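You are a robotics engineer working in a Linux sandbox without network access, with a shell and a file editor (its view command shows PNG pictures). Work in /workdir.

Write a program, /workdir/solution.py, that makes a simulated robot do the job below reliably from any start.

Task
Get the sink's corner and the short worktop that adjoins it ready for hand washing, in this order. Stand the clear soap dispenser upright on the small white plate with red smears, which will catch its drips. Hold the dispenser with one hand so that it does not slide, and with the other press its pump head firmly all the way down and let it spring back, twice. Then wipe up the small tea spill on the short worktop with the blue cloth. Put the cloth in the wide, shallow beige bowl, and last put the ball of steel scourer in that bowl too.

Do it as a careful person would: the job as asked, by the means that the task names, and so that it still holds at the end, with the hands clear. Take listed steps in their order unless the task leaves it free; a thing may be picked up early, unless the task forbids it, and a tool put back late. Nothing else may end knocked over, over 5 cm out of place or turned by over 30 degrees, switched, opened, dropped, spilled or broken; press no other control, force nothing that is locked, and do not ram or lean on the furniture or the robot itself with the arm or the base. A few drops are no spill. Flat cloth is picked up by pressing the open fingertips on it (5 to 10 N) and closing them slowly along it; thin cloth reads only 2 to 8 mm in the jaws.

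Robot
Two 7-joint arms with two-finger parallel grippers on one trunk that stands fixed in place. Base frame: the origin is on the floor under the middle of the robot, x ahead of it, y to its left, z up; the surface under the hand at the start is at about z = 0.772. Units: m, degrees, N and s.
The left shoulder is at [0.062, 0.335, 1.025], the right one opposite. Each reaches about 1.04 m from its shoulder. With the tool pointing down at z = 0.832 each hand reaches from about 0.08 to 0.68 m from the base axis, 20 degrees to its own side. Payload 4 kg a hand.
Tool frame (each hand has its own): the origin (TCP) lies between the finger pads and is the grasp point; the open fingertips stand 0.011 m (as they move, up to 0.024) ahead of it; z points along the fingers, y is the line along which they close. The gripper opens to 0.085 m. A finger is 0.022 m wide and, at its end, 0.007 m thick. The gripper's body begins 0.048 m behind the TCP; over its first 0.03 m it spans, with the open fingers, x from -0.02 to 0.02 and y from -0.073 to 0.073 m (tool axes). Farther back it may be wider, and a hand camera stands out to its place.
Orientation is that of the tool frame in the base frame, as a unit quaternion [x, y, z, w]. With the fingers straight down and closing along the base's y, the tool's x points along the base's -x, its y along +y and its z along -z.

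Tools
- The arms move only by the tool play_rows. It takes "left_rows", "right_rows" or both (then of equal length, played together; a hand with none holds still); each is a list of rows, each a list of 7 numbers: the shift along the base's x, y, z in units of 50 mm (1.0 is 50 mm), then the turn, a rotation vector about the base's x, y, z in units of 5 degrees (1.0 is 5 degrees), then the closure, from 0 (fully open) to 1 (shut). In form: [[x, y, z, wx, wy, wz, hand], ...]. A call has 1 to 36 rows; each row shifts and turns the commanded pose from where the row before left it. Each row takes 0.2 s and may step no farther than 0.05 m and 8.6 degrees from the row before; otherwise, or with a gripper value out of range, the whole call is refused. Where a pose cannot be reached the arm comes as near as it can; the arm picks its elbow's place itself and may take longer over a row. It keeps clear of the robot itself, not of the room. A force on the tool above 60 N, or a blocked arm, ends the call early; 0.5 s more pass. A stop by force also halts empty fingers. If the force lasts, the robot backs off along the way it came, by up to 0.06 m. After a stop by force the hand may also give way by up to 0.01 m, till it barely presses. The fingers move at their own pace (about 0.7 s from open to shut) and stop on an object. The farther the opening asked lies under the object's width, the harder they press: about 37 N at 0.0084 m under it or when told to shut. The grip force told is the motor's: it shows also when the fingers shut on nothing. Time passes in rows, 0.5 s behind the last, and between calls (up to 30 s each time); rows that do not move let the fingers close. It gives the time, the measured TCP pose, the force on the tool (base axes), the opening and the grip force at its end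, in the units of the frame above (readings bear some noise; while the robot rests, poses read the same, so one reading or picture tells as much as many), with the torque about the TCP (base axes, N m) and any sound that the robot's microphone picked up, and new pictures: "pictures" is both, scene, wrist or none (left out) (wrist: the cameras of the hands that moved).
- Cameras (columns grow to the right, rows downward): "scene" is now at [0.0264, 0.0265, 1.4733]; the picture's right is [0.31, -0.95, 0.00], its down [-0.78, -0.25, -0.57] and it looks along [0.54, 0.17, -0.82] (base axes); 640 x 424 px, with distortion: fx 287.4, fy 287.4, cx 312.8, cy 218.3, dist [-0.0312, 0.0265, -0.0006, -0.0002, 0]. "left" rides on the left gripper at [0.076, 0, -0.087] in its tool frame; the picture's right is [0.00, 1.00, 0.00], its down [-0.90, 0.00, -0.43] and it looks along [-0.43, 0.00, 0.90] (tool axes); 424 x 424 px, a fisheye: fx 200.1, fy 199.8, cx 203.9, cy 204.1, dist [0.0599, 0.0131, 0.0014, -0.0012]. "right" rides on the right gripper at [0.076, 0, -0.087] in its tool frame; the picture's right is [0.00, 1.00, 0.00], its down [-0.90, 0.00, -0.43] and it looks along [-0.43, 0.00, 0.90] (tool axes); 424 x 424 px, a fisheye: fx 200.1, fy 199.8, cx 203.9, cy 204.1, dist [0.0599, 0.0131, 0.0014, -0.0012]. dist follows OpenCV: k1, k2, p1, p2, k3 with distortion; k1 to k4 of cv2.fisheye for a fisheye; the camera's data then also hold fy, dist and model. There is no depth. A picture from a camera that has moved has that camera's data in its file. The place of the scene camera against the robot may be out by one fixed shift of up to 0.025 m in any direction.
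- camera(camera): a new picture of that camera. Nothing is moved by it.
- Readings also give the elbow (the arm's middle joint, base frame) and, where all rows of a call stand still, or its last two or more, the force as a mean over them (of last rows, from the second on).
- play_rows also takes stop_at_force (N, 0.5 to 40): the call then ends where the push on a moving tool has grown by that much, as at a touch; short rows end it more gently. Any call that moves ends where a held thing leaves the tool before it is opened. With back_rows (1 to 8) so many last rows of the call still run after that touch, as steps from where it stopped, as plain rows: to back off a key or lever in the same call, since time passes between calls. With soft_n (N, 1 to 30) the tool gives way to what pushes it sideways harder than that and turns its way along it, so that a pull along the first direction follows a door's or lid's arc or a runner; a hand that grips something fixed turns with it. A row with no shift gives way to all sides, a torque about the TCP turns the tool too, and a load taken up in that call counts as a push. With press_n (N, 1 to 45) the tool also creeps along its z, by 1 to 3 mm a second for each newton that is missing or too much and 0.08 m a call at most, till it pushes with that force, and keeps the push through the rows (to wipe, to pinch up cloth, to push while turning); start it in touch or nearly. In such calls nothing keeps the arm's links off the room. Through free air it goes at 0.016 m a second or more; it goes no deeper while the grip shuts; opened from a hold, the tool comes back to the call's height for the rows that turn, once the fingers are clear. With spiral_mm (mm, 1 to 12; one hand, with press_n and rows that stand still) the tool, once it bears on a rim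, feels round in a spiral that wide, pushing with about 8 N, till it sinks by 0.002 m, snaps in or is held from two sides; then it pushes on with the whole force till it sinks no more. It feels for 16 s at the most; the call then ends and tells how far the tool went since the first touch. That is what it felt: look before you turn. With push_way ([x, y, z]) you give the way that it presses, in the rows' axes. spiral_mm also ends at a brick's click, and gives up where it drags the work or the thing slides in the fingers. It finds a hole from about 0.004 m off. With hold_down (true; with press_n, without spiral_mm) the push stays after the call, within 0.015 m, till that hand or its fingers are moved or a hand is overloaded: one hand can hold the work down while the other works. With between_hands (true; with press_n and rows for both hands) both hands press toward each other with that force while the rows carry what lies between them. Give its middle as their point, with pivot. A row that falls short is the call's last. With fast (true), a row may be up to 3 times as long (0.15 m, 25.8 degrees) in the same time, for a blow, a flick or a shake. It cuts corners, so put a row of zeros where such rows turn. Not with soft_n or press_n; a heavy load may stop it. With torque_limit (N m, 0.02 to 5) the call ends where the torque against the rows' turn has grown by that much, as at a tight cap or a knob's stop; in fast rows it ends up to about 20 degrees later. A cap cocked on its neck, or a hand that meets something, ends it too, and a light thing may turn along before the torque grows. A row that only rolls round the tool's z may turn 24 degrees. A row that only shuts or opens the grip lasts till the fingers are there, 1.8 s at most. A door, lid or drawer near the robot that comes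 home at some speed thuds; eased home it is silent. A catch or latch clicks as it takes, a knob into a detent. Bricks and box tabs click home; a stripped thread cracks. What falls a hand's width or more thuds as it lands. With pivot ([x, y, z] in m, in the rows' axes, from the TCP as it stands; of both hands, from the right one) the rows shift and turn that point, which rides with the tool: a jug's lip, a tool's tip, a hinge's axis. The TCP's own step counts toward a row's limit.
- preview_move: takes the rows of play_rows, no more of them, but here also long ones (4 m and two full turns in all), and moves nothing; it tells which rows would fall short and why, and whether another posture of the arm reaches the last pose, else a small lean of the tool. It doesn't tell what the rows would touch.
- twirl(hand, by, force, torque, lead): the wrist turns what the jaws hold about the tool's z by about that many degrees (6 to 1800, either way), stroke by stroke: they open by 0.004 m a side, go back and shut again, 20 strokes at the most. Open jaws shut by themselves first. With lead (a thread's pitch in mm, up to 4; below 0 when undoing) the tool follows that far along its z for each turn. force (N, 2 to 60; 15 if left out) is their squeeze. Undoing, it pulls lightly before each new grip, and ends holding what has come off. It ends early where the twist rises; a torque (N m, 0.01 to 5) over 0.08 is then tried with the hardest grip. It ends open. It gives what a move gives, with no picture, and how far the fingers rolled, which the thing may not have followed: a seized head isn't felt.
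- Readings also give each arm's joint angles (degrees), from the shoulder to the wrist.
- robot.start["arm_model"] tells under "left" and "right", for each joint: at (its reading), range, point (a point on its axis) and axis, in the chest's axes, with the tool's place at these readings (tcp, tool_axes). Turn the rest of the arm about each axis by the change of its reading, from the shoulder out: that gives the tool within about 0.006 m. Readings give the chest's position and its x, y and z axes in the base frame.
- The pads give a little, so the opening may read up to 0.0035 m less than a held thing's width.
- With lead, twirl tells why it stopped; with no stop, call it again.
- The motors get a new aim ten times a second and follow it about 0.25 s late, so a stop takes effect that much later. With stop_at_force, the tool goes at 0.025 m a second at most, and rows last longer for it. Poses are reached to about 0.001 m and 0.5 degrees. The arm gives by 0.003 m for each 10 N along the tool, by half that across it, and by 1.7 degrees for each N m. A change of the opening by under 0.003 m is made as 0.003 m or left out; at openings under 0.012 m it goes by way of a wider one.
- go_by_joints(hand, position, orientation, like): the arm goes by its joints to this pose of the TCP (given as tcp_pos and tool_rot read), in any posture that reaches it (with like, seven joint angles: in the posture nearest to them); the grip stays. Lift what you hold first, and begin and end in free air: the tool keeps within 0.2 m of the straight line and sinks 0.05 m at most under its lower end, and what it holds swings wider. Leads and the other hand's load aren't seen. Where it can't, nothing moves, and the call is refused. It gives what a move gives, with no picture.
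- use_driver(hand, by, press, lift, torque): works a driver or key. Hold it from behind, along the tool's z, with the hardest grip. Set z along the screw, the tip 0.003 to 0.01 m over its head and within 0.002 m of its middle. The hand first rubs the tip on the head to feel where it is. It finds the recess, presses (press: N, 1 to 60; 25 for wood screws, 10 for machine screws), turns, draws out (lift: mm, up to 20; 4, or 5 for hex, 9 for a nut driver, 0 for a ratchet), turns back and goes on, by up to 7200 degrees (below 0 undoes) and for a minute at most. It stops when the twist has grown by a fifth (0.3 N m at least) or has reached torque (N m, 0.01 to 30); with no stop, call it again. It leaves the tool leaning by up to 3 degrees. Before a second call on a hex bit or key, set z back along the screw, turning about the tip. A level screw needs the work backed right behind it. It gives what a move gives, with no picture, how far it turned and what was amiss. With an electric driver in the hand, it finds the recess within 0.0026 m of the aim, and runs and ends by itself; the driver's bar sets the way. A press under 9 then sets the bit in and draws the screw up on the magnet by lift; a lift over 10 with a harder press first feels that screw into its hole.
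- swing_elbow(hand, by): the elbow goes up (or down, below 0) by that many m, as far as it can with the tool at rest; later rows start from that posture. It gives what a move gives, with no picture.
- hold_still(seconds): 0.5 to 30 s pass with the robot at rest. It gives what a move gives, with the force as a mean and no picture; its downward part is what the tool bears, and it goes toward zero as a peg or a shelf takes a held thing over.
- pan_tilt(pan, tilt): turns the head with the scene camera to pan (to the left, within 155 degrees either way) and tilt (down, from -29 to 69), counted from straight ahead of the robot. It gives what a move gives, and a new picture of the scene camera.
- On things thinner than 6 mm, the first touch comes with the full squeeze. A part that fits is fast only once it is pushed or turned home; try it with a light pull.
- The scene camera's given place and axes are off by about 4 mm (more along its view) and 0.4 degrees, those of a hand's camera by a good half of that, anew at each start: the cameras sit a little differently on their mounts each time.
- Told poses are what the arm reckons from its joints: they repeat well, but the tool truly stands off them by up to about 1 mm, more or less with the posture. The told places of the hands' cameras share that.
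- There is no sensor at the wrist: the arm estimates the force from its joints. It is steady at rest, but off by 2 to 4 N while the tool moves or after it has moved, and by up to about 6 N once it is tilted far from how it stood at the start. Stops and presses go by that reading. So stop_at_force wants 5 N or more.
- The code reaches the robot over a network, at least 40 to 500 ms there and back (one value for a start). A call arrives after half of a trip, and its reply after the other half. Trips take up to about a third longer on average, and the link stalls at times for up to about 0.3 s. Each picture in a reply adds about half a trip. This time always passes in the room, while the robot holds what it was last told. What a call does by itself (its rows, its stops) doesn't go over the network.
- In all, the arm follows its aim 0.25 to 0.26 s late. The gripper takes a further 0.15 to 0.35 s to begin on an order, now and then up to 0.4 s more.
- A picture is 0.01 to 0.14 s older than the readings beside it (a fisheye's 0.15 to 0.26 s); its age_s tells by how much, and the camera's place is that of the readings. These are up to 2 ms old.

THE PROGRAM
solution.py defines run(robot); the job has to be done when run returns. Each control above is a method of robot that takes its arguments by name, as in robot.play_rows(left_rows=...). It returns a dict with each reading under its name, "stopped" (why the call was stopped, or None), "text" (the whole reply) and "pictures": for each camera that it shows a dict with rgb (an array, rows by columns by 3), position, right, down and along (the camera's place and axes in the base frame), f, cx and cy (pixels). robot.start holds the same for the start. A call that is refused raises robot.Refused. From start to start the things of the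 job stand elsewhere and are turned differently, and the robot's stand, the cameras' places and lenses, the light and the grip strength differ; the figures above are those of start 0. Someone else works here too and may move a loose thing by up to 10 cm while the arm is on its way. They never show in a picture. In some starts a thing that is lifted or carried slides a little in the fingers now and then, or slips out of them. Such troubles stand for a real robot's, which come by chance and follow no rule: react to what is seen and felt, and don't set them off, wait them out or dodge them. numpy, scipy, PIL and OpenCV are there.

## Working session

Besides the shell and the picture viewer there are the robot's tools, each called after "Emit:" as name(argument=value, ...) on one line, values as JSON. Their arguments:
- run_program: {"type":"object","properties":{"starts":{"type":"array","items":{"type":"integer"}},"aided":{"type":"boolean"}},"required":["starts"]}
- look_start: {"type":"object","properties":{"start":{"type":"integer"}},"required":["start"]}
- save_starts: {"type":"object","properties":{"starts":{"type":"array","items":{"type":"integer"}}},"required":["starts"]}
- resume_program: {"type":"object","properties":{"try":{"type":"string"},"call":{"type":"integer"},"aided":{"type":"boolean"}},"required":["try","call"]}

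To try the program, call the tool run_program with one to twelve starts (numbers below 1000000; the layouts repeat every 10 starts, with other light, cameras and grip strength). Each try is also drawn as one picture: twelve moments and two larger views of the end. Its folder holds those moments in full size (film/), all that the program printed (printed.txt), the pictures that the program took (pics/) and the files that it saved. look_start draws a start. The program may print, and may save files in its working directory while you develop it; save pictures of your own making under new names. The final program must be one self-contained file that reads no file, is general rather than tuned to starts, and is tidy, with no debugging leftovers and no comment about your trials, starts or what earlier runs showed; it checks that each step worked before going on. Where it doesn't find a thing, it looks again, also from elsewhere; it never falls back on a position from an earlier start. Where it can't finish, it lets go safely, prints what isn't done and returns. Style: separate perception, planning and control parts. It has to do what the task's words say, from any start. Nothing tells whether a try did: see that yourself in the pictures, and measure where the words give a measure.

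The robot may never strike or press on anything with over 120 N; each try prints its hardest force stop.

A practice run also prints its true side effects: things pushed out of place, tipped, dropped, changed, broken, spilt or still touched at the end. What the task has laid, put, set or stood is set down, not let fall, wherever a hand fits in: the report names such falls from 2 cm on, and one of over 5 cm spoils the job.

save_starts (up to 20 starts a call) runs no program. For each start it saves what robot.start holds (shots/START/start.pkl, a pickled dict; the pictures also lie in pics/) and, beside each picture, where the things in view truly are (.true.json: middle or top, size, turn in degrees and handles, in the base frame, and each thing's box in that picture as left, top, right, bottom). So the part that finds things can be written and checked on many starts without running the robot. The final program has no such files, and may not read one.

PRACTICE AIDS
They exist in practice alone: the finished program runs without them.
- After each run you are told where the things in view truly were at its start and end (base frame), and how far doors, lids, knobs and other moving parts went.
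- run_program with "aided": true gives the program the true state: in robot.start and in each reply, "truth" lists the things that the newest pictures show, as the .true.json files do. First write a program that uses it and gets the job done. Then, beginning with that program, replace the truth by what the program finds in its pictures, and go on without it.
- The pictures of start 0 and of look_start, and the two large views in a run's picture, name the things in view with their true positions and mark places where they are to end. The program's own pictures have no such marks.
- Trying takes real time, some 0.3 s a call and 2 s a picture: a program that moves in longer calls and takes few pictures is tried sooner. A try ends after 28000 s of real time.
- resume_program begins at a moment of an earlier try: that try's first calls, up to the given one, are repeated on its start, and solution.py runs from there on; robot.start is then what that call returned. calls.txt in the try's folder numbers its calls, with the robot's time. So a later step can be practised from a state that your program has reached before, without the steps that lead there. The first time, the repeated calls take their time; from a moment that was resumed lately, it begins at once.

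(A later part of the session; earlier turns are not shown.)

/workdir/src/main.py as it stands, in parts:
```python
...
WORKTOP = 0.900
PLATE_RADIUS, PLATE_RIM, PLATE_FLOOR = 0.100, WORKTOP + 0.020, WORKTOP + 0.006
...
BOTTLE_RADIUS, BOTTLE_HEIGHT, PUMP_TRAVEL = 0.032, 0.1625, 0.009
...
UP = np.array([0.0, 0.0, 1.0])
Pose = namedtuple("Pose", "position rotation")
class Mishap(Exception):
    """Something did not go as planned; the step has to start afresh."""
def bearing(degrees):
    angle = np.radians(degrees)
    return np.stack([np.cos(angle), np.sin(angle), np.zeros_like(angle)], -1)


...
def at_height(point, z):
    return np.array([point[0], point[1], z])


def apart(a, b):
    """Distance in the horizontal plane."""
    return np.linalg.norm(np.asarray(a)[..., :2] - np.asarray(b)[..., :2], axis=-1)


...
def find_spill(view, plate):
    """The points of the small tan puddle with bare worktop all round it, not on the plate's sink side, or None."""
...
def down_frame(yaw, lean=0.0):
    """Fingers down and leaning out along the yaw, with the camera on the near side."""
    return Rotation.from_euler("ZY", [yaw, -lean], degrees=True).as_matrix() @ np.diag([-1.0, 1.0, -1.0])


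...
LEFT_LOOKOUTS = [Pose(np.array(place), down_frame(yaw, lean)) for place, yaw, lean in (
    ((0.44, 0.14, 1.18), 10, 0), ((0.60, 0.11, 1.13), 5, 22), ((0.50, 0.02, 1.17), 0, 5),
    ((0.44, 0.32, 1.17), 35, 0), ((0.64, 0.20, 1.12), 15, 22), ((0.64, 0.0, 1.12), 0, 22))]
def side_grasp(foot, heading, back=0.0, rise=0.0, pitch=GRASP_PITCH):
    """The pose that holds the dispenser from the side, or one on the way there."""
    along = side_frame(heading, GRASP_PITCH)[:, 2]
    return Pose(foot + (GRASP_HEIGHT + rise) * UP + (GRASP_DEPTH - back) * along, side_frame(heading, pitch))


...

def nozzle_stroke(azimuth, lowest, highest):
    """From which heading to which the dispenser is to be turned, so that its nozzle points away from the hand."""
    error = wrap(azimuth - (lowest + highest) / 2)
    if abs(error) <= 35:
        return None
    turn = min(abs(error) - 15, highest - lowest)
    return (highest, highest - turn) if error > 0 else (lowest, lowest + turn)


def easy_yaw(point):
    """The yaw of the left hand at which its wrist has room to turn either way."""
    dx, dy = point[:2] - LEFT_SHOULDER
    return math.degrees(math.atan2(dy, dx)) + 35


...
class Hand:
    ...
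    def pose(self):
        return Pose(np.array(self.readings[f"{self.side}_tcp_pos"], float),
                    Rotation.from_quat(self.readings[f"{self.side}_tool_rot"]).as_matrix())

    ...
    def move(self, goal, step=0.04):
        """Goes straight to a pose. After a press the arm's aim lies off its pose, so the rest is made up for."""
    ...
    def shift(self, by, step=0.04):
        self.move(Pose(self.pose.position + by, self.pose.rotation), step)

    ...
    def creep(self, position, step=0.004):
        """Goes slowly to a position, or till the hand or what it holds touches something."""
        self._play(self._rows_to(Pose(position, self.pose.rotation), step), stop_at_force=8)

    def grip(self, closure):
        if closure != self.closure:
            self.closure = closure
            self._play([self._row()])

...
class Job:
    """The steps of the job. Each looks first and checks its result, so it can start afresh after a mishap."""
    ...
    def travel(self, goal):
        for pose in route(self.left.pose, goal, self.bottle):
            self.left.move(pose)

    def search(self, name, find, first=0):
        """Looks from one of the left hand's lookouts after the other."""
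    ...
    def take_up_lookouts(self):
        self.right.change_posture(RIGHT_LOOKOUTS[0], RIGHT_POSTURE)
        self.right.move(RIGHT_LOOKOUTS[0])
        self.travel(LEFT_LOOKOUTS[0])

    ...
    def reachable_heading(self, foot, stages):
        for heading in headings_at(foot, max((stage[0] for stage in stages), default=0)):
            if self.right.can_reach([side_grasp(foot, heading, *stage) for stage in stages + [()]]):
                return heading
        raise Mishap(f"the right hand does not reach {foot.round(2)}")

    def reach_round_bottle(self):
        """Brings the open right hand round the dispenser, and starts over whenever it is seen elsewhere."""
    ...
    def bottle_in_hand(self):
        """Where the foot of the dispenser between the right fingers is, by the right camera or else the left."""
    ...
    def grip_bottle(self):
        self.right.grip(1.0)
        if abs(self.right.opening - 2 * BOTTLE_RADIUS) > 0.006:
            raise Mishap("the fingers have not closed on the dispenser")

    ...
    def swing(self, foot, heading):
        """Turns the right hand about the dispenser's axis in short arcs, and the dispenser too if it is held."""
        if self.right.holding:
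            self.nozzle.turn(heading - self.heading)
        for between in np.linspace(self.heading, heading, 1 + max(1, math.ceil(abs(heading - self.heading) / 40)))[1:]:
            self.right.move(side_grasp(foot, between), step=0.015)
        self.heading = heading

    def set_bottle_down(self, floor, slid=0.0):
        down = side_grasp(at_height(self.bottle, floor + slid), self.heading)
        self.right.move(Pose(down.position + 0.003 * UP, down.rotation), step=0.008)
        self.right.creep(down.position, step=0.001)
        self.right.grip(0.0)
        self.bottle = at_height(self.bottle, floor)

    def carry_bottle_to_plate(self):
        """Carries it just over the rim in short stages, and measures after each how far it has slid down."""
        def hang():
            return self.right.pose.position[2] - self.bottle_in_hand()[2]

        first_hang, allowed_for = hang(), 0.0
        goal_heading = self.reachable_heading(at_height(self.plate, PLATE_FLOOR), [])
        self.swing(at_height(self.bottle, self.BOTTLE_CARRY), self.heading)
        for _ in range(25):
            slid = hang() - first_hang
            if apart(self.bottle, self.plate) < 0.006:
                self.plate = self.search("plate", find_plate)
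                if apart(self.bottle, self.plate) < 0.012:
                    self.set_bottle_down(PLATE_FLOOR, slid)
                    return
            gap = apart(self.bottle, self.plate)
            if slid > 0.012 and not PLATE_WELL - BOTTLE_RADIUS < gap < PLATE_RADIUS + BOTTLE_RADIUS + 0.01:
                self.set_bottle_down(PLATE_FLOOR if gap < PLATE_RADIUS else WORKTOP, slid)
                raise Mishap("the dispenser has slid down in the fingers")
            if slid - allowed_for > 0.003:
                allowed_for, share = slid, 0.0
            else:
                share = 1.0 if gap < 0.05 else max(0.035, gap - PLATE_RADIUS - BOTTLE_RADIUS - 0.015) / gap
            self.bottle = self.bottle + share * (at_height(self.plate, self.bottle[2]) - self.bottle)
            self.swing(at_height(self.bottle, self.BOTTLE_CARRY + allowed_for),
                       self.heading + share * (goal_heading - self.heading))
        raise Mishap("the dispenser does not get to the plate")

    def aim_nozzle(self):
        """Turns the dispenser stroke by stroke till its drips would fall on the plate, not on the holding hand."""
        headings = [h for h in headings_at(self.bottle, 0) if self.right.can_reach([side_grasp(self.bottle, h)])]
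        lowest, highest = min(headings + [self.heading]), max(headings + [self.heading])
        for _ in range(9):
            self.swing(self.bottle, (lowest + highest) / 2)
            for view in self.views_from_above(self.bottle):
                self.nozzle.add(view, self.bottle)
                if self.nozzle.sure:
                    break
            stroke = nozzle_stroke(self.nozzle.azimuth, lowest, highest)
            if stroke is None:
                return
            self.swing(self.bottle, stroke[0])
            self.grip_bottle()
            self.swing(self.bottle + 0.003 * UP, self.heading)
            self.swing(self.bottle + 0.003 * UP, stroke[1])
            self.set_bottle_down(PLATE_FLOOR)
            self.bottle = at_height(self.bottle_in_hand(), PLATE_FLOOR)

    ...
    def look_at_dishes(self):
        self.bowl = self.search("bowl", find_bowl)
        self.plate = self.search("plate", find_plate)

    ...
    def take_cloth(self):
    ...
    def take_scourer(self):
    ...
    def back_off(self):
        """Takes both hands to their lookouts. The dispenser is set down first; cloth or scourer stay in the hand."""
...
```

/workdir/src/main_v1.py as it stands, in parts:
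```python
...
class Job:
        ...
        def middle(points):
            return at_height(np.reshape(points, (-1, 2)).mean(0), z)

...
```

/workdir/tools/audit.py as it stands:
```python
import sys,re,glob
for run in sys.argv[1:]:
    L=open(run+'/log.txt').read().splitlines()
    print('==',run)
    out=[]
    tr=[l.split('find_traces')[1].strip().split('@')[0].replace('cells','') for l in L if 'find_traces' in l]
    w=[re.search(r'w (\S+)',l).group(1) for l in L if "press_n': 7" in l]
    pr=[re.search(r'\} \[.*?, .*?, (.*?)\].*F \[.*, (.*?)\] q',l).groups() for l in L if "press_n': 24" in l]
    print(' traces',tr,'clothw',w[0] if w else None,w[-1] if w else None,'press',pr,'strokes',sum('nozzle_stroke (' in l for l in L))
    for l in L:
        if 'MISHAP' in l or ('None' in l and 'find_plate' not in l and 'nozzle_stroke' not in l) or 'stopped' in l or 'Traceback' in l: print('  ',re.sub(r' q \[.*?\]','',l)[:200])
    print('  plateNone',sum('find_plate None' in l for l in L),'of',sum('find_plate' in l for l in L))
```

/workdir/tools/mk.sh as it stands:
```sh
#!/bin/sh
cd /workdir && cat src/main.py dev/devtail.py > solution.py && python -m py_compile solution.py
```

```bash
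cd /workdir && python tools/audit.py runs/018_*; sed -n 1,110p runs/018_start2067/log.txt | cut -c1-210
```

```text
== runs/018_start2023
 traces ['691', '0', '0'] clothw 0.0061 0.002 press [('1.0828', '23.8'), ('1.0829', '24.0')] strokes 1
    170.3 c132   find_scourer None
  plateNone 0 of 7
== runs/018_start2035
 traces ['700', '0', '0'] clothw 0.0073 0.0073 press [('1.0823', '24.0'), ('1.0822', '24.5')] strokes 1
    159.7 c132   find_scourer None
  plateNone 0 of 7
== runs/018_start2058
 traces ['690', '0', '0'] clothw 0.0071 0.0071 press [('1.0828', '24.2'), ('1.0827', '25.0')] strokes 3
    185.6 c158   find_scourer None
  plateNone 0 of 7
== runs/018_start2063
 traces ['698', '0', '0'] clothw 0.0072 0.0072 press [('1.0831', '24.0'), ('1.0827', '24.5')] strokes 1
    148.0 c132   find_scourer None
  plateNone 0 of 7
== runs/018_start2067
 traces ['574', '0', '0'] clothw 0.0076 0.0073 press [('1.0823', '23.0'), ('1.0826', '23.3')] strokes 3
     23.2 c22    R 4  [0.5089, -0.1534, 1.0274] w 0.0532 F [0.5, -2.1, 0.7] stopped in row 4 (right hand): the held thing left the tool; the commanded pose is now the measured one
     23.2 c22 !! MISHAP carry_bottle_to_plate the right hand was stopped: stopped in row 4 (right hand): the held thing left the tool; the commanded pose is now the measured one
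     23.2 c22 !! MISHAP stand_dispenser the right hand was stopped: stopped in row 4 (right hand): the held thing left the tool; the commanded pose is now the measured one
     24.6 c23    R 33 {'stop_at_force': 8} [0.5085, -0.1535, 1.0276] w 0.0336 F [-0.9, -2.6, 0.0] stopped in row 3 (right hand): the force on the tool changed by as much as was asked; the commanded pose 
    210.6 c183   find_scourer None
    235.5 c202    L 6 {'stop_at_force': 8} [0.3783, 0.4333, 0.9408] w 0.0493 F [0.0, 0.2, -1.9] stopped in row 6 (left hand): the force on the tool changed by as much as was asked; the commanded pose now
  plateNone 0 of 9
== runs/018_start2071
 traces ['662', '0', '0'] clothw 0.0055 0.0021 press [('1.0827', '22.8'), ('1.0824', '24.4')] strokes 0
     22.2 c22 !! MISHAP carry_bottle_to_plate the dispenser has slid down in the fingers
     22.2 c22 !! MISHAP stand_dispenser the dispenser has slid down in the fingers
    162.7 c148   find_scourer None
  plateNone 0 of 9
== runs/018_start2072
 traces ['706', '0', '0'] clothw 0.0068 0.0068 press [('1.0828', '24.8'), ('1.0829', '23.8')] strokes 0
    184.4 c123   find_scourer None
  plateNone 0 of 7
== runs/018_start2079
 traces ['687', '0', '0'] clothw 0.0067 0.0063 press [('1.0834', '24.3'), ('1.0832', '24.6')] strokes 1
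    178.2 c136   find_scourer None
  plateNone 0 of 7
   4.8 c1    R 0  [0.4599, -0.4201, 1.1394] w 0.0851 F [0.0, 0.7, 0.5] q [-57, 26, -19, 82, -41, 98, 117] 
   6.6 c2    L 6  [0.4399, 0.1399, 1.1794] w 0.0851 F [-0.5, -1.2, -0.5] q [58, 19, 50, 64, -15, 103, 157] 
   6.6 c2 == stand_dispenser
   6.6 c3   pic 1 left 
   6.6 c3   find_plate [ 0.449 -0.031]
   6.6 c3 == reach_round_bottle
   6.6 c4   pic 2 right 
   6.6 c4   find_bottle [ 0.5235 -0.185   0.9   ]
   6.6 c4   nozzle 201.0 0.43 -> 201.0 True
   9.2 c6    R 4  [0.4953, -0.316, 1.0957] w 0.0851 F [1.9, -0.2, 0.1] q [-50, 30, -23, 95, -50, 85, 123] 
   9.2 c7   pic 3 right 
   9.2 c7   find_bottle [ 0.524  -0.1895  0.9   ]
   9.2 c7   nozzle 192.0 0.63 -> 195.0 True
  11.0 c8    R 4  [0.4916, -0.3398, 1.0197] w 0.0851 F [0.4, -1.3, 0.7] q [-55, 47, -24, 99, -53, 85, 140] 
  11.0 c9   pic 4 right 
  11.0 c9   find_bottle [ 0.524  -0.1875  0.9   ]
  11.0 c9   nozzle 159.0 0.61 -> 195.0 True
  12.8 c10    R 4  [0.5079, -0.2599, 0.9753] w 0.0851 F [0.1, -1.6, 0.0] q [-48, 51, -27, 106, -59, 72, 148] 
  12.8 c11   pic 5 right 
  12.8 c11   find_bottle [ 0.5235 -0.189   0.9   ]
  12.8 c11   nozzle 165.0 0.45 -> 195.0 False
  15.2 c12    R 7  [0.5237, -0.1856, 0.9615] w 0.0851 F [0.1, -1.5, 1.2] q [-41, 53, -30, 110, -66, 63, 151] 
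  15.2 c13   pic 6 right 
  15.2 c13   find_bottle_in_hand [ 0.5234 -0.1904  0.9014]
  15.2 c14   pic 7 left 
  15.2 c14   find_plate [ 0.448 -0.031]
  17.6 c15    R 1  [0.5241, -0.1857, 0.9617] w 0.0641 F [0.5, -3.2, 0.8] q [-41, 53, -30, 110, -66, 63, 151] 
  17.6 c15 == carry_bottle_to_plate
  17.6 c16   pic 8 right 
  17.6 c16   find_bottle_in_hand [ 0.5223 -0.1895  0.9012]
  19.5 c18    R 4  [0.5245, -0.1854, 0.9939] w 0.0641 F [0.9, -0.9, -2.1] q [-42, 49, -32, 110, -66, 64, 148] 
  19.5 c19   pic 9 right 
  19.5 c19   find_bottle_in_hand [ 0.5222 -0.1887  0.9332]
  21.8 c20    R 4  [0.5086, -0.1529, 0.9951] w 0.0641 F [0.9, -1.6, -0.7] q [-40, 48, -33, 112, -67, 63, 149] 
  21.8 c21   pic 10 right 
  21.8 c21   find_bottle_in_hand [ 0.5065 -0.1603  0.901 ]
  23.2 c22    R 4  [0.5089, -0.1534, 1.0274] w 0.0532 F [0.5, -2.1, 0.7] q [-40, 44, -34, 111, -68, 65, 144] stopped in row 4 (right hand): the held thing left the tool; the commanded pose is now the measured o
  23.2 c22 !! MISHAP carry_bottle_to_plate the right hand was stopped: stopped in row 4 (right hand): the held thing left the tool; the commanded pose is now the measured one
  23.2 c22 !! MISHAP stand_dispenser the right hand was stopped: stopped in row 4 (right hand): the held thing left the tool; the commanded pose is now the measured one
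  23.2 c22 == back_off
  24.6 c23    R 33 {'stop_at_force': 8} [0.5085, -0.1535, 1.0276] w 0.0336 F [-0.9, -2.6, 0.0] q [-40, 44, -34, 111, -68, 65, 144] stopped in row 3 (right hand): the force on the tool changed by as much as was 
  26.0 c24    R 1  [0.5085, -0.1535, 1.0275] w 0.0851 F [-0.7, -2.5, -0.4] q [-40, 44, -34, 111, -68, 65, 144] 
  28.0 c25    R 7  [0.4903, -0.2605, 1.0471] w 0.0851 F [0.2, -1.4, 0.0] q [-51, 43, -30, 105, -57, 78, 139] 
  29.3 c26    R 3  [0.4908, -0.26, 1.1187] w 0.0851 F [-1.9, -1.4, -0.1] q [-53, 35, -32, 101, -58, 84, 130] 
  31.2 c27    R 6  [0.4594, -0.4205, 1.1393] w 0.0851 F [1.2, 1.2, -0.5] q [-60, 26, -23, 82, -40, 97, 116] 
  31.2 c27 == stand_dispenser
  31.2 c28   pic 11 left 
  31.2 c28   find_plate [ 0.448 -0.031]
  31.2 c28 == reach_round_bottle
  31.2 c29   pic 12 right 
  31.2 c29   find_bottle [ 0.5065 -0.1565  0.9   ]
  31.2 c29   nozzle 207.0 0.52 -> 207.0 True
  34.0 c31    R 5  [0.4862, -0.2882, 1.0963] w 0.0851 F [-1.0, 0.8, 0.1] q [-51, 30, -29, 96, -48, 83, 122] 
  34.0 c32   pic 13 right 
  34.0 c32   find_bottle [ 0.507  -0.1585  0.9   ]
  34.0 c32   nozzle 195.0 0.39 -> 204.0 True
  35.8 c33    R 4  [0.4834, -0.3105, 1.0189] w 0.0851 F [-0.5, 0.4, 0.3] q [-56, 48, -29, 101, -50, 82, 139] 
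  35.8 c34   pic 14 right 
  35.8 c34   find_bottle [ 0.507 -0.158  0.9  ]
  35.8 c34   nozzle 153.0 0.51 -> 204.0 True
  37.5 c35    R 4  [0.495, -0.2316, 0.9747] w 0.0851 F [0.8, -1.6, -0.8] q [-48, 52, -31, 108, -57, 69, 146] 
  37.5 c36   pic 15 right 
  37.5 c36   find_bottle [ 0.506  -0.1595  0.9   ]
  37.5 c36   nozzle 153.0 0.47 -> 204.0 False
  40.0 c37    R 7  [0.5071, -0.1562, 0.9618] w 0.0851 F [0.0, -2.1, 0.0] q [-41, 54, -35, 111, -65, 60, 151] 
  40.0 c38   pic 16 right 
  40.0 c38   find_bottle_in_hand [ 0.506  -0.1606  0.9015]
  40.0 c39   pic 17 left 
  40.0 c39   find_plate [ 0.448 -0.031]
  42.4 c40    R 1  [0.5072, -0.1561, 0.962] w 0.0636 F [0.8, -0.4, 1.1] q [-41, 54, -35, 111, -65, 60, 151] 
  42.4 c40 == carry_bottle_to_plate
  42.4 c41   pic 18 right 
  42.4 c41   find_bottle_in_hand [ 0.5056 -0.1595  0.9011]
  44.2 c43    R 4  [0.5059, -0.1556, 0.994] w 0.0636 F [0.1, 0.4, -0.9] q [-42, 50, -36, 112, -66, 61, 148] 
  44.2 c44   pic 19 right 
  44.2 c44   find_bottle_in_hand [ 0.5048 -0.1595  0.9331]
  45.9 c45    R 4  [0.492, -0.1232, 0.9942] w 0.0636 F [-0.5, -1.0, -0.7] q [-39, 50, -38, 113, -66, 59, 148] 
  45.9 c46   pic 20 right 
  45.9 c46   find_bottle_in_hand [ 0.4906 -0.1271  0.9333]
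  47.6 c47    R 4  [0.4775, -0.092, 0.9946] w 0.0636 F [1.3, -1.5, -1.6] q [-36, 50, -39, 114, -67, 57, 149] 
  47.6 c48   pic 21 right 
  47.6 c48   find_bottle_in_hand [ 0.4768 -0.0959  0.9337]
  49.5 c49    R 4  [0.4628, -0.0601, 0.9945] w 0.0636 F [0.0, -0.7, -2.2] q [-32, 50, -40, 115, -69, 55, 150] 
  49.5 c50   pic 22 right 
  49.5 c50   find_bottle_in_hand [ 0.4618 -0.064   0.934 ]
  51.2 c51    R 4  [0.4475, -0.0267, 0.9945] w 0.0636 F [0.2, -0.5, -1.4] q [-28, 51, -42, 115, -71, 53, 151] 
  51.2 c52   pic 23 right 
  51.2 c52   find_bottle_in_hand [ 0.4466 -0.0306  0.9336]
  51.2 c53   pic 24 left 
  51.2 c53   find_plate [ 0.448 -0.031]
  53.4 c54    R 5  [0.4482, -0.027, 0.97] w 0.0636 F [1.1, -2.0, -0.3] q [-28, 54, -41, 115, -70, 52, 154] 
  54.6 c55    R 3 {'stop_at_force': 8} [0.4483, -0.027, 0.9684] w 0.0636 F [1.7, -1.8, 4.5] q [-28, 55, -41, 115, -70, 52, 154] 
  56.9 c56    R 1  [0.4483, -0.027, 0.9685] w 0.0848 F [1.2, -1.8, 1.9] q [-28, 55, -41, 115, -70, 52, 154] 
  56.9 c57   pic 25 right 
  56.9 c57   find_bottle_in_hand [ 0.4475 -0.0304  0.907 ]
  56.9 c57 == aim_nozzle
  59.7 c68    R 2  [0.447, -0.0271, 0.9658] w 0.0848 F [-0.2, 0.6, 1.5] q [-29, 55, -42, 118, -74, 50, 158] 
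  60.7 c69    R 2  [0.4478, -0.0266, 0.9673] w 0.0848 F [0.5, -0.5, 0.5] q [-29, 55, -42, 118, -74, 49, 158] 
  62.3 c71    L 4  [0.4475, 0.0492, 1.1288] w 0.0851 F [-1.1, 0.9, -0.4] q [68, 21, 46, 71, -11, 86, 156] 
  62.3 c72   pic 26 left 
  62.3 c72   nozzle 213.0 0.79 -> 213.0 True
  62.3 c72   nozzle_stroke (112.39467113898003, 67.39467113898003)
  64.2 c73    R 5  [0.4451, -0.026, 0.9673] w 0.0848 F [-0.4, -2.0, -0.1] q [-19, 59, -36, 94, -48, 71, 136] 
  65.9 c74    R 1  [0.4452, -0.0261, 0.9674] w 0.0641 F [-0.4, -1.8, -0.1] q [-19, 59, -36, 94, -48, 71, 136] 
  66.9 c75    R 2  [0.4469, -0.0266, 0.9701] w 0.0641 F [-1.5, -1.7, -1.0] q [-19, 59, -36, 94, -48, 71, 136] 
  68.6 c76    R 5  [0.4469, -0.0269, 0.9704] w 0.0641 F [0.9, -1.9, -0.1] q [-30, 55, -44, 118, -74, 48, 157] 
  71.1 c77    R 4  [0.4489, -0.027, 0.9706] w 0.0641 F [-0.2, -1.4, -1.4] q [20, 43, 21, 140, -116, 94, 175] 
  72.5 c78    R 4 {'stop_at_force': 8} [0.449, -0.0267, 0.9676] w 0.0641 F [-0.7, -2.0, -0.1] q [20, 44, 21, 140, -116, 94, 176] 
  73.8 c79    R 1  [0.449, -0.0267, 0.9677] w 0.0851 F [0.0, -2.5, 1.6] q [20, 44, 21, 140, -116, 94, 176] 
  73.8 c80   pic 27 right 
```

View /workdir/runs/018_start2067/film.png

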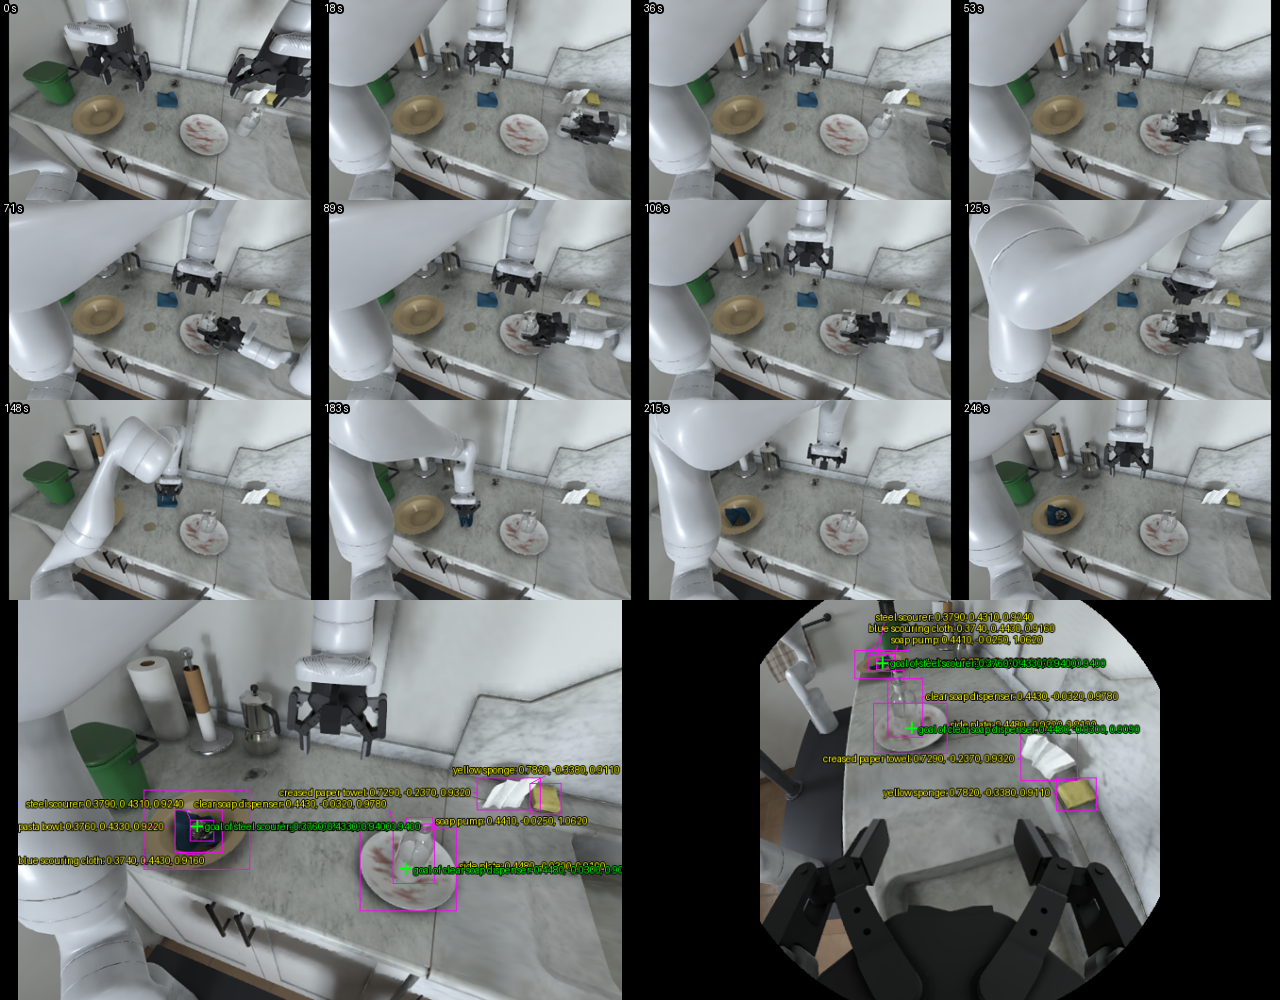

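```bash
cd /workdir && cat > tools/jumps.py <<'E'
import sys,re,ast,numpy as np
for run in sys.argv[1:]:
    last={}; tag=''
    for l in open(run+'/log.txt'):
        if '==' in l: tag=l.split('==')[1].strip()
        m=re.search(r'c(\d+)\s+([LR]) (\d+) .*?(\[[-\d., e]*\]) w .* q (\[.*?\])',l)
        if not m: continue
        h=m.group(2); p=np.array(ast.literal_eval(m.group(4))); q=np.array(ast.literal_eval(m.group(5)))
        if h in last:
            dp=np.linalg.norm(p-last[h][0]); dq=np.abs(q-last[h][1])
            if max(dq[0],dq[2])>28+250*dp: print(run[5:],tag,'c'+m.group(1),h,p,'dp %.3f'%dp,last[h][1],q)
        last[h]=(p,q)
E
python tools/jumps.py runs/011_* runs/012_* runs/017_* runs/018_*; sed -n 110,135p runs/018_start2067/log.txt | cut -c1-170; cat runs/018_start2067/calls.txt | sed -n 74,80p | cut -c1-300
```

```text
011_start24 aim_nozzle c50 R [ 0.4452 -0.0768  0.9675] dp 0.002 [-32  52 -35 117 -68  58 155] [-53  88 -84 138 -14 -18 105]
011_start26 aim_nozzle c54 R [ 0.4503 -0.0324  0.9703] dp 0.001 [-29  54 -40 117 -74  51 158] [  19   43   21  140 -116   93  175]
011_start27 aim_nozzle c55 R [ 0.4498 -0.0242  0.97  ] dp 0.001 [-26  53 -39 118 -77  52 159] [  20   43   20  140 -117   93  175]
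011_start28 aim_nozzle c50 R [ 0.4466 -0.025   0.9678] dp 0.001 [-26  53 -38 117 -75  53 159] [  20   44   22  140 -116   94  175]
011_start29 aim_nozzle c54 R [ 0.4487 -0.0787  0.9702] dp 0.002 [-32  52 -36 118 -69  58 156] [-53  85 -81 138   0 -17  90]
012_start1039 aim_nozzle c75 R [ 0.4577 -0.0756  0.9699] dp 0.002 [-34  53 -39 117 -69  55 154] [  15   44   28  140 -108   99  175]
012_start130 aim_nozzle c50 R [ 0.4452 -0.0735  0.9673] dp 0.001 [-30  51 -33 117 -69  60 156] [-52  88 -84 138 -13 -18 104]
012_start534 aim_nozzle c50 R [ 0.4469 -0.0777  0.9674] dp 0.001 [-32  53 -36 117 -68  58 156] [-53  88 -84 138 -11 -18 102]
012_start736 aim_nozzle c82 R [ 0.447  -0.0228  0.9715] dp 0.002 [-27  54 -41 117 -75  50 158] [  20   43   20  140 -117   92  175]
012_start837 aim_nozzle c57 R [ 0.4528 -0.0288  0.9703] dp 0.002 [-27  52 -39 118 -77  52 159] [  18   43   19  140 -117   92  175]
012_start938 aim_nozzle c50 R [ 0.4463 -0.0257  0.9674] dp 0.001 [-26  53 -39 117 -75  52 158] [  22   44   23  141 -116   96  175]
017_start2004 aim_nozzle c49 R [ 0.4493 -0.078   0.9668] dp 0.002 [-32  52 -35 117 -69  58 156] [-53  87 -83 138  -8 -18  99]
017_start2037 aim_nozzle c53 R [ 0.4474 -0.0292  0.9701] dp 0.002 [-28  54 -40 118 -75  52 158] [  19   43   21  140 -115   93  175]
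017_start2077 aim_nozzle c53 R [ 0.4489 -0.0266  0.9698] dp 0.002 [-27  53 -39 117 -75  52 158] [  20   43   21  140 -117   93  175]
017_start231 aim_nozzle c58 R [ 0.442  -0.0242  0.9673] dp 0.002 [-26  53 -39 118 -74  52 158] [  22   44   24  141 -116   96  175]
018_start2058 aim_nozzle c49 R [ 0.4475 -0.0276  0.9675] dp 0.002 [-27  53 -39 118 -76  52 160] [  20   44   21  140 -116   94  175]
018_start2067 aim_nozzle c77 R [ 0.4489 -0.027   0.9706] dp 0.002 [-30  55 -44 118 -74  48 157] [  20   43   21  140 -116   94  175]
018_start2079 aim_nozzle c55 R [ 0.4479 -0.0723  0.9695] dp 0.002 [-32  51 -36 118 -70  57 155] [  18   46   32  140 -106  102  175]
  73.8 c80   pic 27 right 
  73.8 c80   find_bottle_in_hand [ 0.446  -0.0313  0.9074]
  75.5 c81    R 4  [0.4467, -0.0274, 0.9669] w 0.0851 F [0.1, 0.6, 0.8] q [15, 46, 22, 119, -91, 95, 163] 
  76.6 c83    L 2  [0.4458, 0.0496, 1.1285] w 0.0851 F [-1.2, -0.1, 0.9] q [68, 20, 45, 72, -11, 86, 156] 
  76.6 c84   pic 28 left 
  76.6 c84   nozzle 171.0 0.55 -> 168.0 True
  76.6 c84   nozzle_stroke (112.39467113898003, 67.39467113898003)
  78.3 c85    R 4  [0.4435, -0.0273, 0.9668] w 0.0851 F [-0.6, 0.0, -0.2] q [12, 52, 15, 96, -74, 101, 153] 
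  80.3 c86    R 1  [0.4435, -0.0274, 0.967] w 0.0636 F [-1.1, -0.4, 1.0] q [12, 52, 15, 96, -74, 102, 153] 
  81.3 c87    R 2  [0.4448, -0.028, 0.9699] w 0.0636 F [-0.4, 0.0, -1.9] q [10, 52, 13, 96, -73, 100, 152] 
  82.7 c88    R 4  [0.4467, -0.0272, 0.9705] w 0.0636 F [-0.7, -0.1, -2.3] q [9, 45, 13, 119, -89, 90, 163] 
  84.4 c89    R 5  [0.4466, -0.0278, 0.9702] w 0.0636 F [-1.2, -1.0, -2.2] q [20, 43, 21, 141, -116, 93, 175] 
  85.8 c90    R 4 {'stop_at_force': 8} [0.4474, -0.0271, 0.9686] w 0.0636 F [-0.4, -0.6, -1.3] q [20, 43, 21, 140, -116, 94, 175] 
  87.3 c91    R 1  [0.4474, -0.0271, 0.9685] w 0.0851 F [-0.2, -1.2, 0.7] q [20, 43, 21, 140, -116, 94, 175] 
  87.3 c92   pic 29 right 
  87.3 c92   find_bottle_in_hand [ 0.4444 -0.0317  0.9072]
  88.9 c93    R 4  [0.4447, -0.0283, 0.967] w 0.0851 F [0.6, -1.3, 0.9] q [15, 46, 22, 120, -92, 96, 165] 
  90.1 c95    L 2  [0.4455, 0.0482, 1.1285] w 0.0851 F [-1.1, -0.1, 1.0] q [68, 20, 45, 72, -11, 86, 156] 
  90.1 c96   pic 30 left 
  90.1 c96   nozzle 126.0 0.5 -> 126.0 True
  90.1 c96   nozzle_stroke (112.39467113898003, np.float64(91.28934227796005))
  92.0 c97    R 5  [0.4426, -0.0279, 0.9668] w 0.0851 F [-0.4, -0.9, -1.2] q [10, 52, 13, 96, -72, 100, 152] 
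  94.0 c98    R 1  [0.4425, -0.028, 0.9668] w 0.0641 F [-0.5, -1.1, -1.9] q [10, 52, 13, 96, -73, 100, 152] 
  95.0 c99    R 2  [0.4429, -0.0278, 0.9704] w 0.0641 F [0.6, -0.6, -1.5] q [10, 52, 13, 96, -73, 100, 152] 
  96.4 c100    R 4  [0.4449, -0.0278, 0.9703] w 0.0641 F [-0.7, -1.3, -0.9] q [9, 45, 13, 118, -88, 90, 163] 
  97.9 c101    R 4 {'stop_at_force': 8} [0.4445, -0.0281, 0.9678] w 0.0641 F [-0.5, -1.7, -1.5] q [9, 46, 13, 118, -88, 90, 163] 
74 65.9 s play_rows
75 66.9 s play_rows
76 68.6 s play_rows
77 71.1 s play_rows
78 72.5 s play_rows
79 73.8 s play_rows
80 73.9 s camera
```

```bash
cd /workdir && cp src/main.py src/main_v2.py && python - <<'E'
s=open('src/main.py').read()
a=s.index('    def set_bottle_down(self, floor, slid=0.0):')
b=s.index('    def aim_nozzle(self):')
new='''    def set_bottle_down(self, floor, slid=0.0):
        self.bottle = at_height(self.bottle, floor)
        self.right.move(side_grasp(self.bottle + (slid + 0.003) * UP, self.heading), step=0.008)
        self.right.creep(side_grasp(self.bottle, self.heading).position, step=0.001)
        self.right.grip(0.0)

    def carry_bottle_to_plate(self):
        """Carries it just over the rim in short stages, and measures after each how far it has slid down.

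        After a long slide it is set down for a new grip, or, from over the rim, taken straight to the middle.
        """
        first_hang = self.right.pose.position[2] - self.bottle_in_hand()[2]
        goal_heading = self.reachable_heading(at_height(self.plate, PLATE_FLOOR), [])
        self.swing(at_height(self.bottle, self.BOTTLE_CARRY), self.heading)
        for _ in range(25):
            foot = self.bottle_in_hand()
            slid = self.right.pose.position[2] - foot[2] - first_hang
            if apart(self.bottle, self.plate) < 0.006:
                self.plate = self.search("plate", find_plate)
                if apart(self.bottle, self.plate) < 0.012:
                    self.set_bottle_down(PLATE_FLOOR, slid)
                    return
            gap = apart(self.bottle, self.plate)
            if slid < 0.012:
                share, height = carry_stage(gap) / gap, self.BOTTLE_CARRY
            elif beside_plate(foot, self.plate):
                self.set_bottle_down(WORKTOP, slid)
                raise Mishap("the dispenser has slid down in the fingers")
            else:
                share, height = 1.0, foot[2] + 0.004
            self.bottle = self.bottle + share * (at_height(self.plate, self.bottle[2]) - self.bottle)
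            self.swing(at_height(self.bottle, height + slid), self.heading + share * (goal_heading - self.heading))
        raise Mishap("the dispenser does not get to the plate")

'''
s=s[:a]+new+s[b:]
old='''            self.swing(self.bottle + 0.003 * UP, self.heading)
            self.swing(self.bottle + 0.003 * UP, stroke[1])
'''
new='''            self.swing(self.bottle + 0.003 * UP, self.heading)
            self.bottle = at_height(self.plate, PLATE_FLOOR)
            self.swing(self.bottle + 0.003 * UP, stroke[1])
'''
assert old in s; s=s.replace(old,new)
old='''def nozzle_stroke(azimuth, lowest, highest):'''
new='''def carry_stage(gap):
    """How far to carry the dispenser next, that far from the plate's middle: up to the rim, then bit by bit."""
    return gap if gap < 0.05 else max(0.035, gap - PLATE_RADIUS - BOTTLE_RADIUS - 0.015)


def beside_plate(foot, plate):
    """Whether the dispenser can come down on the worktop without meeting the plate's rim."""
    gap = apart(foot, plate)
    return gap > PLATE_RADIUS + BOTTLE_RADIUS + 0.005 or (gap > PLATE_RADIUS and foot[2] < PLATE_RIM - 0.005)


def nozzle_stroke(azimuth, lowest, highest):'''
assert old in s; s=s.replace(old,new)
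open('src/main.py','w').write(s)
E
sh tools/mk.sh
cat > tools/jumps2.py <<'E'
import sys,re,numpy as np
for run in sys.argv[1:]:
    S={}
    for l in open(run+'/log.txt'):
        m=re.search(r'find_(plate|bowl|cloth|scourer|spill|bottle) (?:cells\d+@)?\[(.*?)\]',l)
        if m:
            p=np.array([float(a) for a in m.group(2).split()])[:2]
            s=S.setdefault(m.group(1),[])
            if not s or np.linalg.norm(p-s[-1])>0.015: s.append(p)
    print(run[5:].ljust(14),' '.join(k[:4]+':'+'>'.join('%d,%d'%tuple(p*1000) for p in v) for k,v in S.items()))
E
python tools/jumps2.py runs/012_* runs/017_* runs/018_*
```

```text
012_start1039  plat:450,-80 bott:584,-262>452,-76 spil:411,147 bowl:400,384 clot:597,122>396,406 scou:778,106>399,382
012_start130   plat:446,-76 bott:622,-194>437,-81 spil:408,153 bowl:370,414 clot:595,129>373,422 scou:695,204>368,418
012_start231   
012_start332   plat:446,-78 bott:658,-279>445,-73 spil:404,149 bowl:368,408 clot:590,126>372,426 scou:771,63>370,414
012_start433   plat:396,-80 bott:528,-294>392,-82 spil:358,147 bowl:406,380 clot:542,124>408,395 scou:730,18>410,388
012_start534   plat:448,-82 bott:538,-256>443,-78 spil:409,148 bowl:382,404 clot:596,124>383,408 scou:754,67>384,391
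012_start635   plat:448,-128 bott:639,-241>444,-120 spil:409,101 bowl:352,320 clot:595,76>359,319 scou:683,-36>363,323
012_start736   plat:446,-28 bott:425,-213>439,-25 spil:407,201 bowl:348,398 clot:594,178>351,398 scou:700,65>344,388
012_start837   plat:452,-32 bott:521,-193>448,-38 spil:413,195 bowl:378,424 clot:598,172>378,445 scou:746,170>387,426
012_start938   plat:444,-32 bott:500,-189>447,-28 spil:404,195 bowl:368,416 clot:590,172>369,431 scou:770,9>368,410
017_start2004  plat:446,-85 bott:537,-256>454,-81 bowl:380,400 spil:406,145 clot:592,121>381,416 scou:750,65>381,399
017_start2037  plat:447,-33 bott:524,-182>441,-30 bowl:376,430 spil:409,197 clot:594,173>379,445 scou:740,171>379,427
017_start2077  plat:447,-32 bott:522,-183>443,-26 bowl:376,430 spil:409,199 clot:594,175>379,435 scou:741,171>375,429
017_start231   plat:444,-30 bott:507,-201>429,-28 bowl:332,470 spil:402,199 clot:589,175>333,484 scou:723,79>341,469
018_start2023  plat:397,-77 bott:529,-289>396,-76 bowl:408,388 spil:357,151 clot:542,128>410,390 scou:730,22>399,376
018_start2035  plat:444,-131 bott:640,-238>440,-123 bowl:350,318 spil:405,98 clot:590,73>355,333 scou:681,-38>347,316
018_start2058  plat:447,-33 bott:496,-194>438,-27 bowl:368,418 spil:406,196 clot:592,174>371,434 scou:775,10>367,410
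018_start2063  plat:396,-83 bott:528,-290>395,-80 bowl:408,382 spil:357,146 clot:543,122>409,396 scou:730,16>402,380
018_start2067  plat:449,-31 bott:523,-185>506,-156>442,-27 bowl:378,428 spil:410,198 clot:594,173>376,447 scou:741,171>379,428
018_start2071  plat:441,-30 bott:511,-205>439,-18 bowl:332,462 spil:403,198 clot:586,174>333,483 scou:722,81>338,475
018_start2072  plat:442,-83 bott:659,-277>443,-86 bowl:370,410 spil:403,146 clot:588,121>373,423 scou:768,56>364,402
018_start2079  plat:444,-81 bott:586,-263>450,-79 bowl:392,384 spil:405,146 clot:588,122>399,402 scou:772,109>392,378
```

```bash
cd /workdir && cat > dev/prelude.py <<'E'


# ===== development: really move things by 10 cm first, and give stale sightings =====
_job_run = run
def run(robot):
    g = globals()
    rng = np.random.default_rng(int(np.asarray(robot.start['pictures']['scene']['rgb']).sum()) % 100000)
    job = Job(robot); job.take_up_lookouts(); job.look_at_dishes()
    spill = job.search('spill', lambda v: find_spill(v, job.plate)).mean(0)
    cloth = job.search('cloth', find_cloth).mean(0)
    scour = job.search('scourer', job.locate_scourer, first=1); job.travel(LEFT_LOOKOUTS[0])
    room = job.plate - np.array([0.447, -0.08])
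    def target(p, ok):
        for d in (0.10, 0.08, 0.06, 0.04):
            for _ in range(60):
                q = p[:2] + d * bearing(rng.uniform(0, 360))[:2]
                if ok(q): return q
        return p[:2]
    job.reach_round_bottle(); b0 = job.bottle.copy(); job.grip_bottle()
    b1 = target(b0, lambda q: 0.30 < q[0] - room[0] < 0.78 and q[1] - room[1] > -0.385 and apart(q, job.plate) > 0.14 and apart(q - room, (0.735, -0.28)) > 0.10 and apart(q - room, (0.78, -0.39)) > 0.09)
    print('bottle', b0[:2].round(3), '->', b1.round(3))
    job.swing(b0 + 0.005 * UP, job.heading); job.bottle = at_height(b1, WORKTOP)
    job.swing(job.bottle + 0.005 * UP, job.reachable_heading(job.bottle, [])); job.set_bottle_down(WORKTOP); job.back_off()
    s1 = target(scour, lambda q: q[0] - room[0] < 0.79 and apart(q, cloth) > 0.11 and apart(q - room, (0.74, 0.39)) > 0.11 and apart(q, job.plate) > 0.14 and apart(q, b1) > 0.12 and apart(q - room, (0.735, -0.28)) > 0.10)
    print('scourer', scour.round(3), '->', s1.round(3))
    job.take_scourer(); f = down_frame(max(easy_yaw(s1) - 12, 0), np.clip(150 * (s1[0] - 0.55), 0, 22))
    p = at_height(s1, WORKTOP + 0.027) - 0.013 * at_height(f[:, 2], 0)
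    job.left.move(Pose(p - 0.07 * f[:, 2], f)); job.left.move(Pose(p, f), step=0.01); job.left.grip(0.0); job.left.move(Pose(p - 0.09 * f[:, 2], f)); job.back_off()
    c1 = target(cloth, lambda q: q[0] - room[0] < 0.76 and apart(q, s1) > 0.11 and apart(q, job.plate) > 0.17 and apart(q, job.bowl) > 0.19 and apart(q, spill) > 0.11 and apart(q - room, (0.74, 0.39)) > 0.14)
    print('cloth', cloth.round(3), '->', c1.round(3))
    job.take_cloth(); f = down_frame(easy_yaw(c1) + rng.uniform(-10, 40), np.clip(150 * (c1[0] - 0.6), 0, 22))
    job.left.move(Pose(at_height(c1, job.CLOTH_CARRY), f)); job.left.move(Pose(at_height(c1, WORKTOP + 0.034), f), step=0.012); job.left.grip(0.4); job.left.shift(0.06 * UP); job.back_off()
    stale = {}
    def make(name, offset):
        f = g[name]; stale[name] = int(rng.integers(0, 4))
        def w(*a, **k):
            o = f(*a, **k)
            if o is not None and stale[name] > 0 and not (name == 'find_scourer' and a[2] != WORKTOP):
                stale[name] -= 1; o = o.copy(); o[..., :2] += offset
            return o
        g[name] = w
    make('find_bottle', b0[:2] - b1); make('find_cloth', cloth - c1); make('find_scourer', scour - s1)
    print('stale', stale)
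    class Later:
        start = robot.hold_still(seconds=0.5); Refused = robot.Refused
        def __getattr__(s, n): return getattr(robot, n)
    _job_run(Later())
E
cat src/main.py dev/prelude.py dev/devtail.py > solution.py && python -m py_compile solution.py
```

```text
(no output)
```

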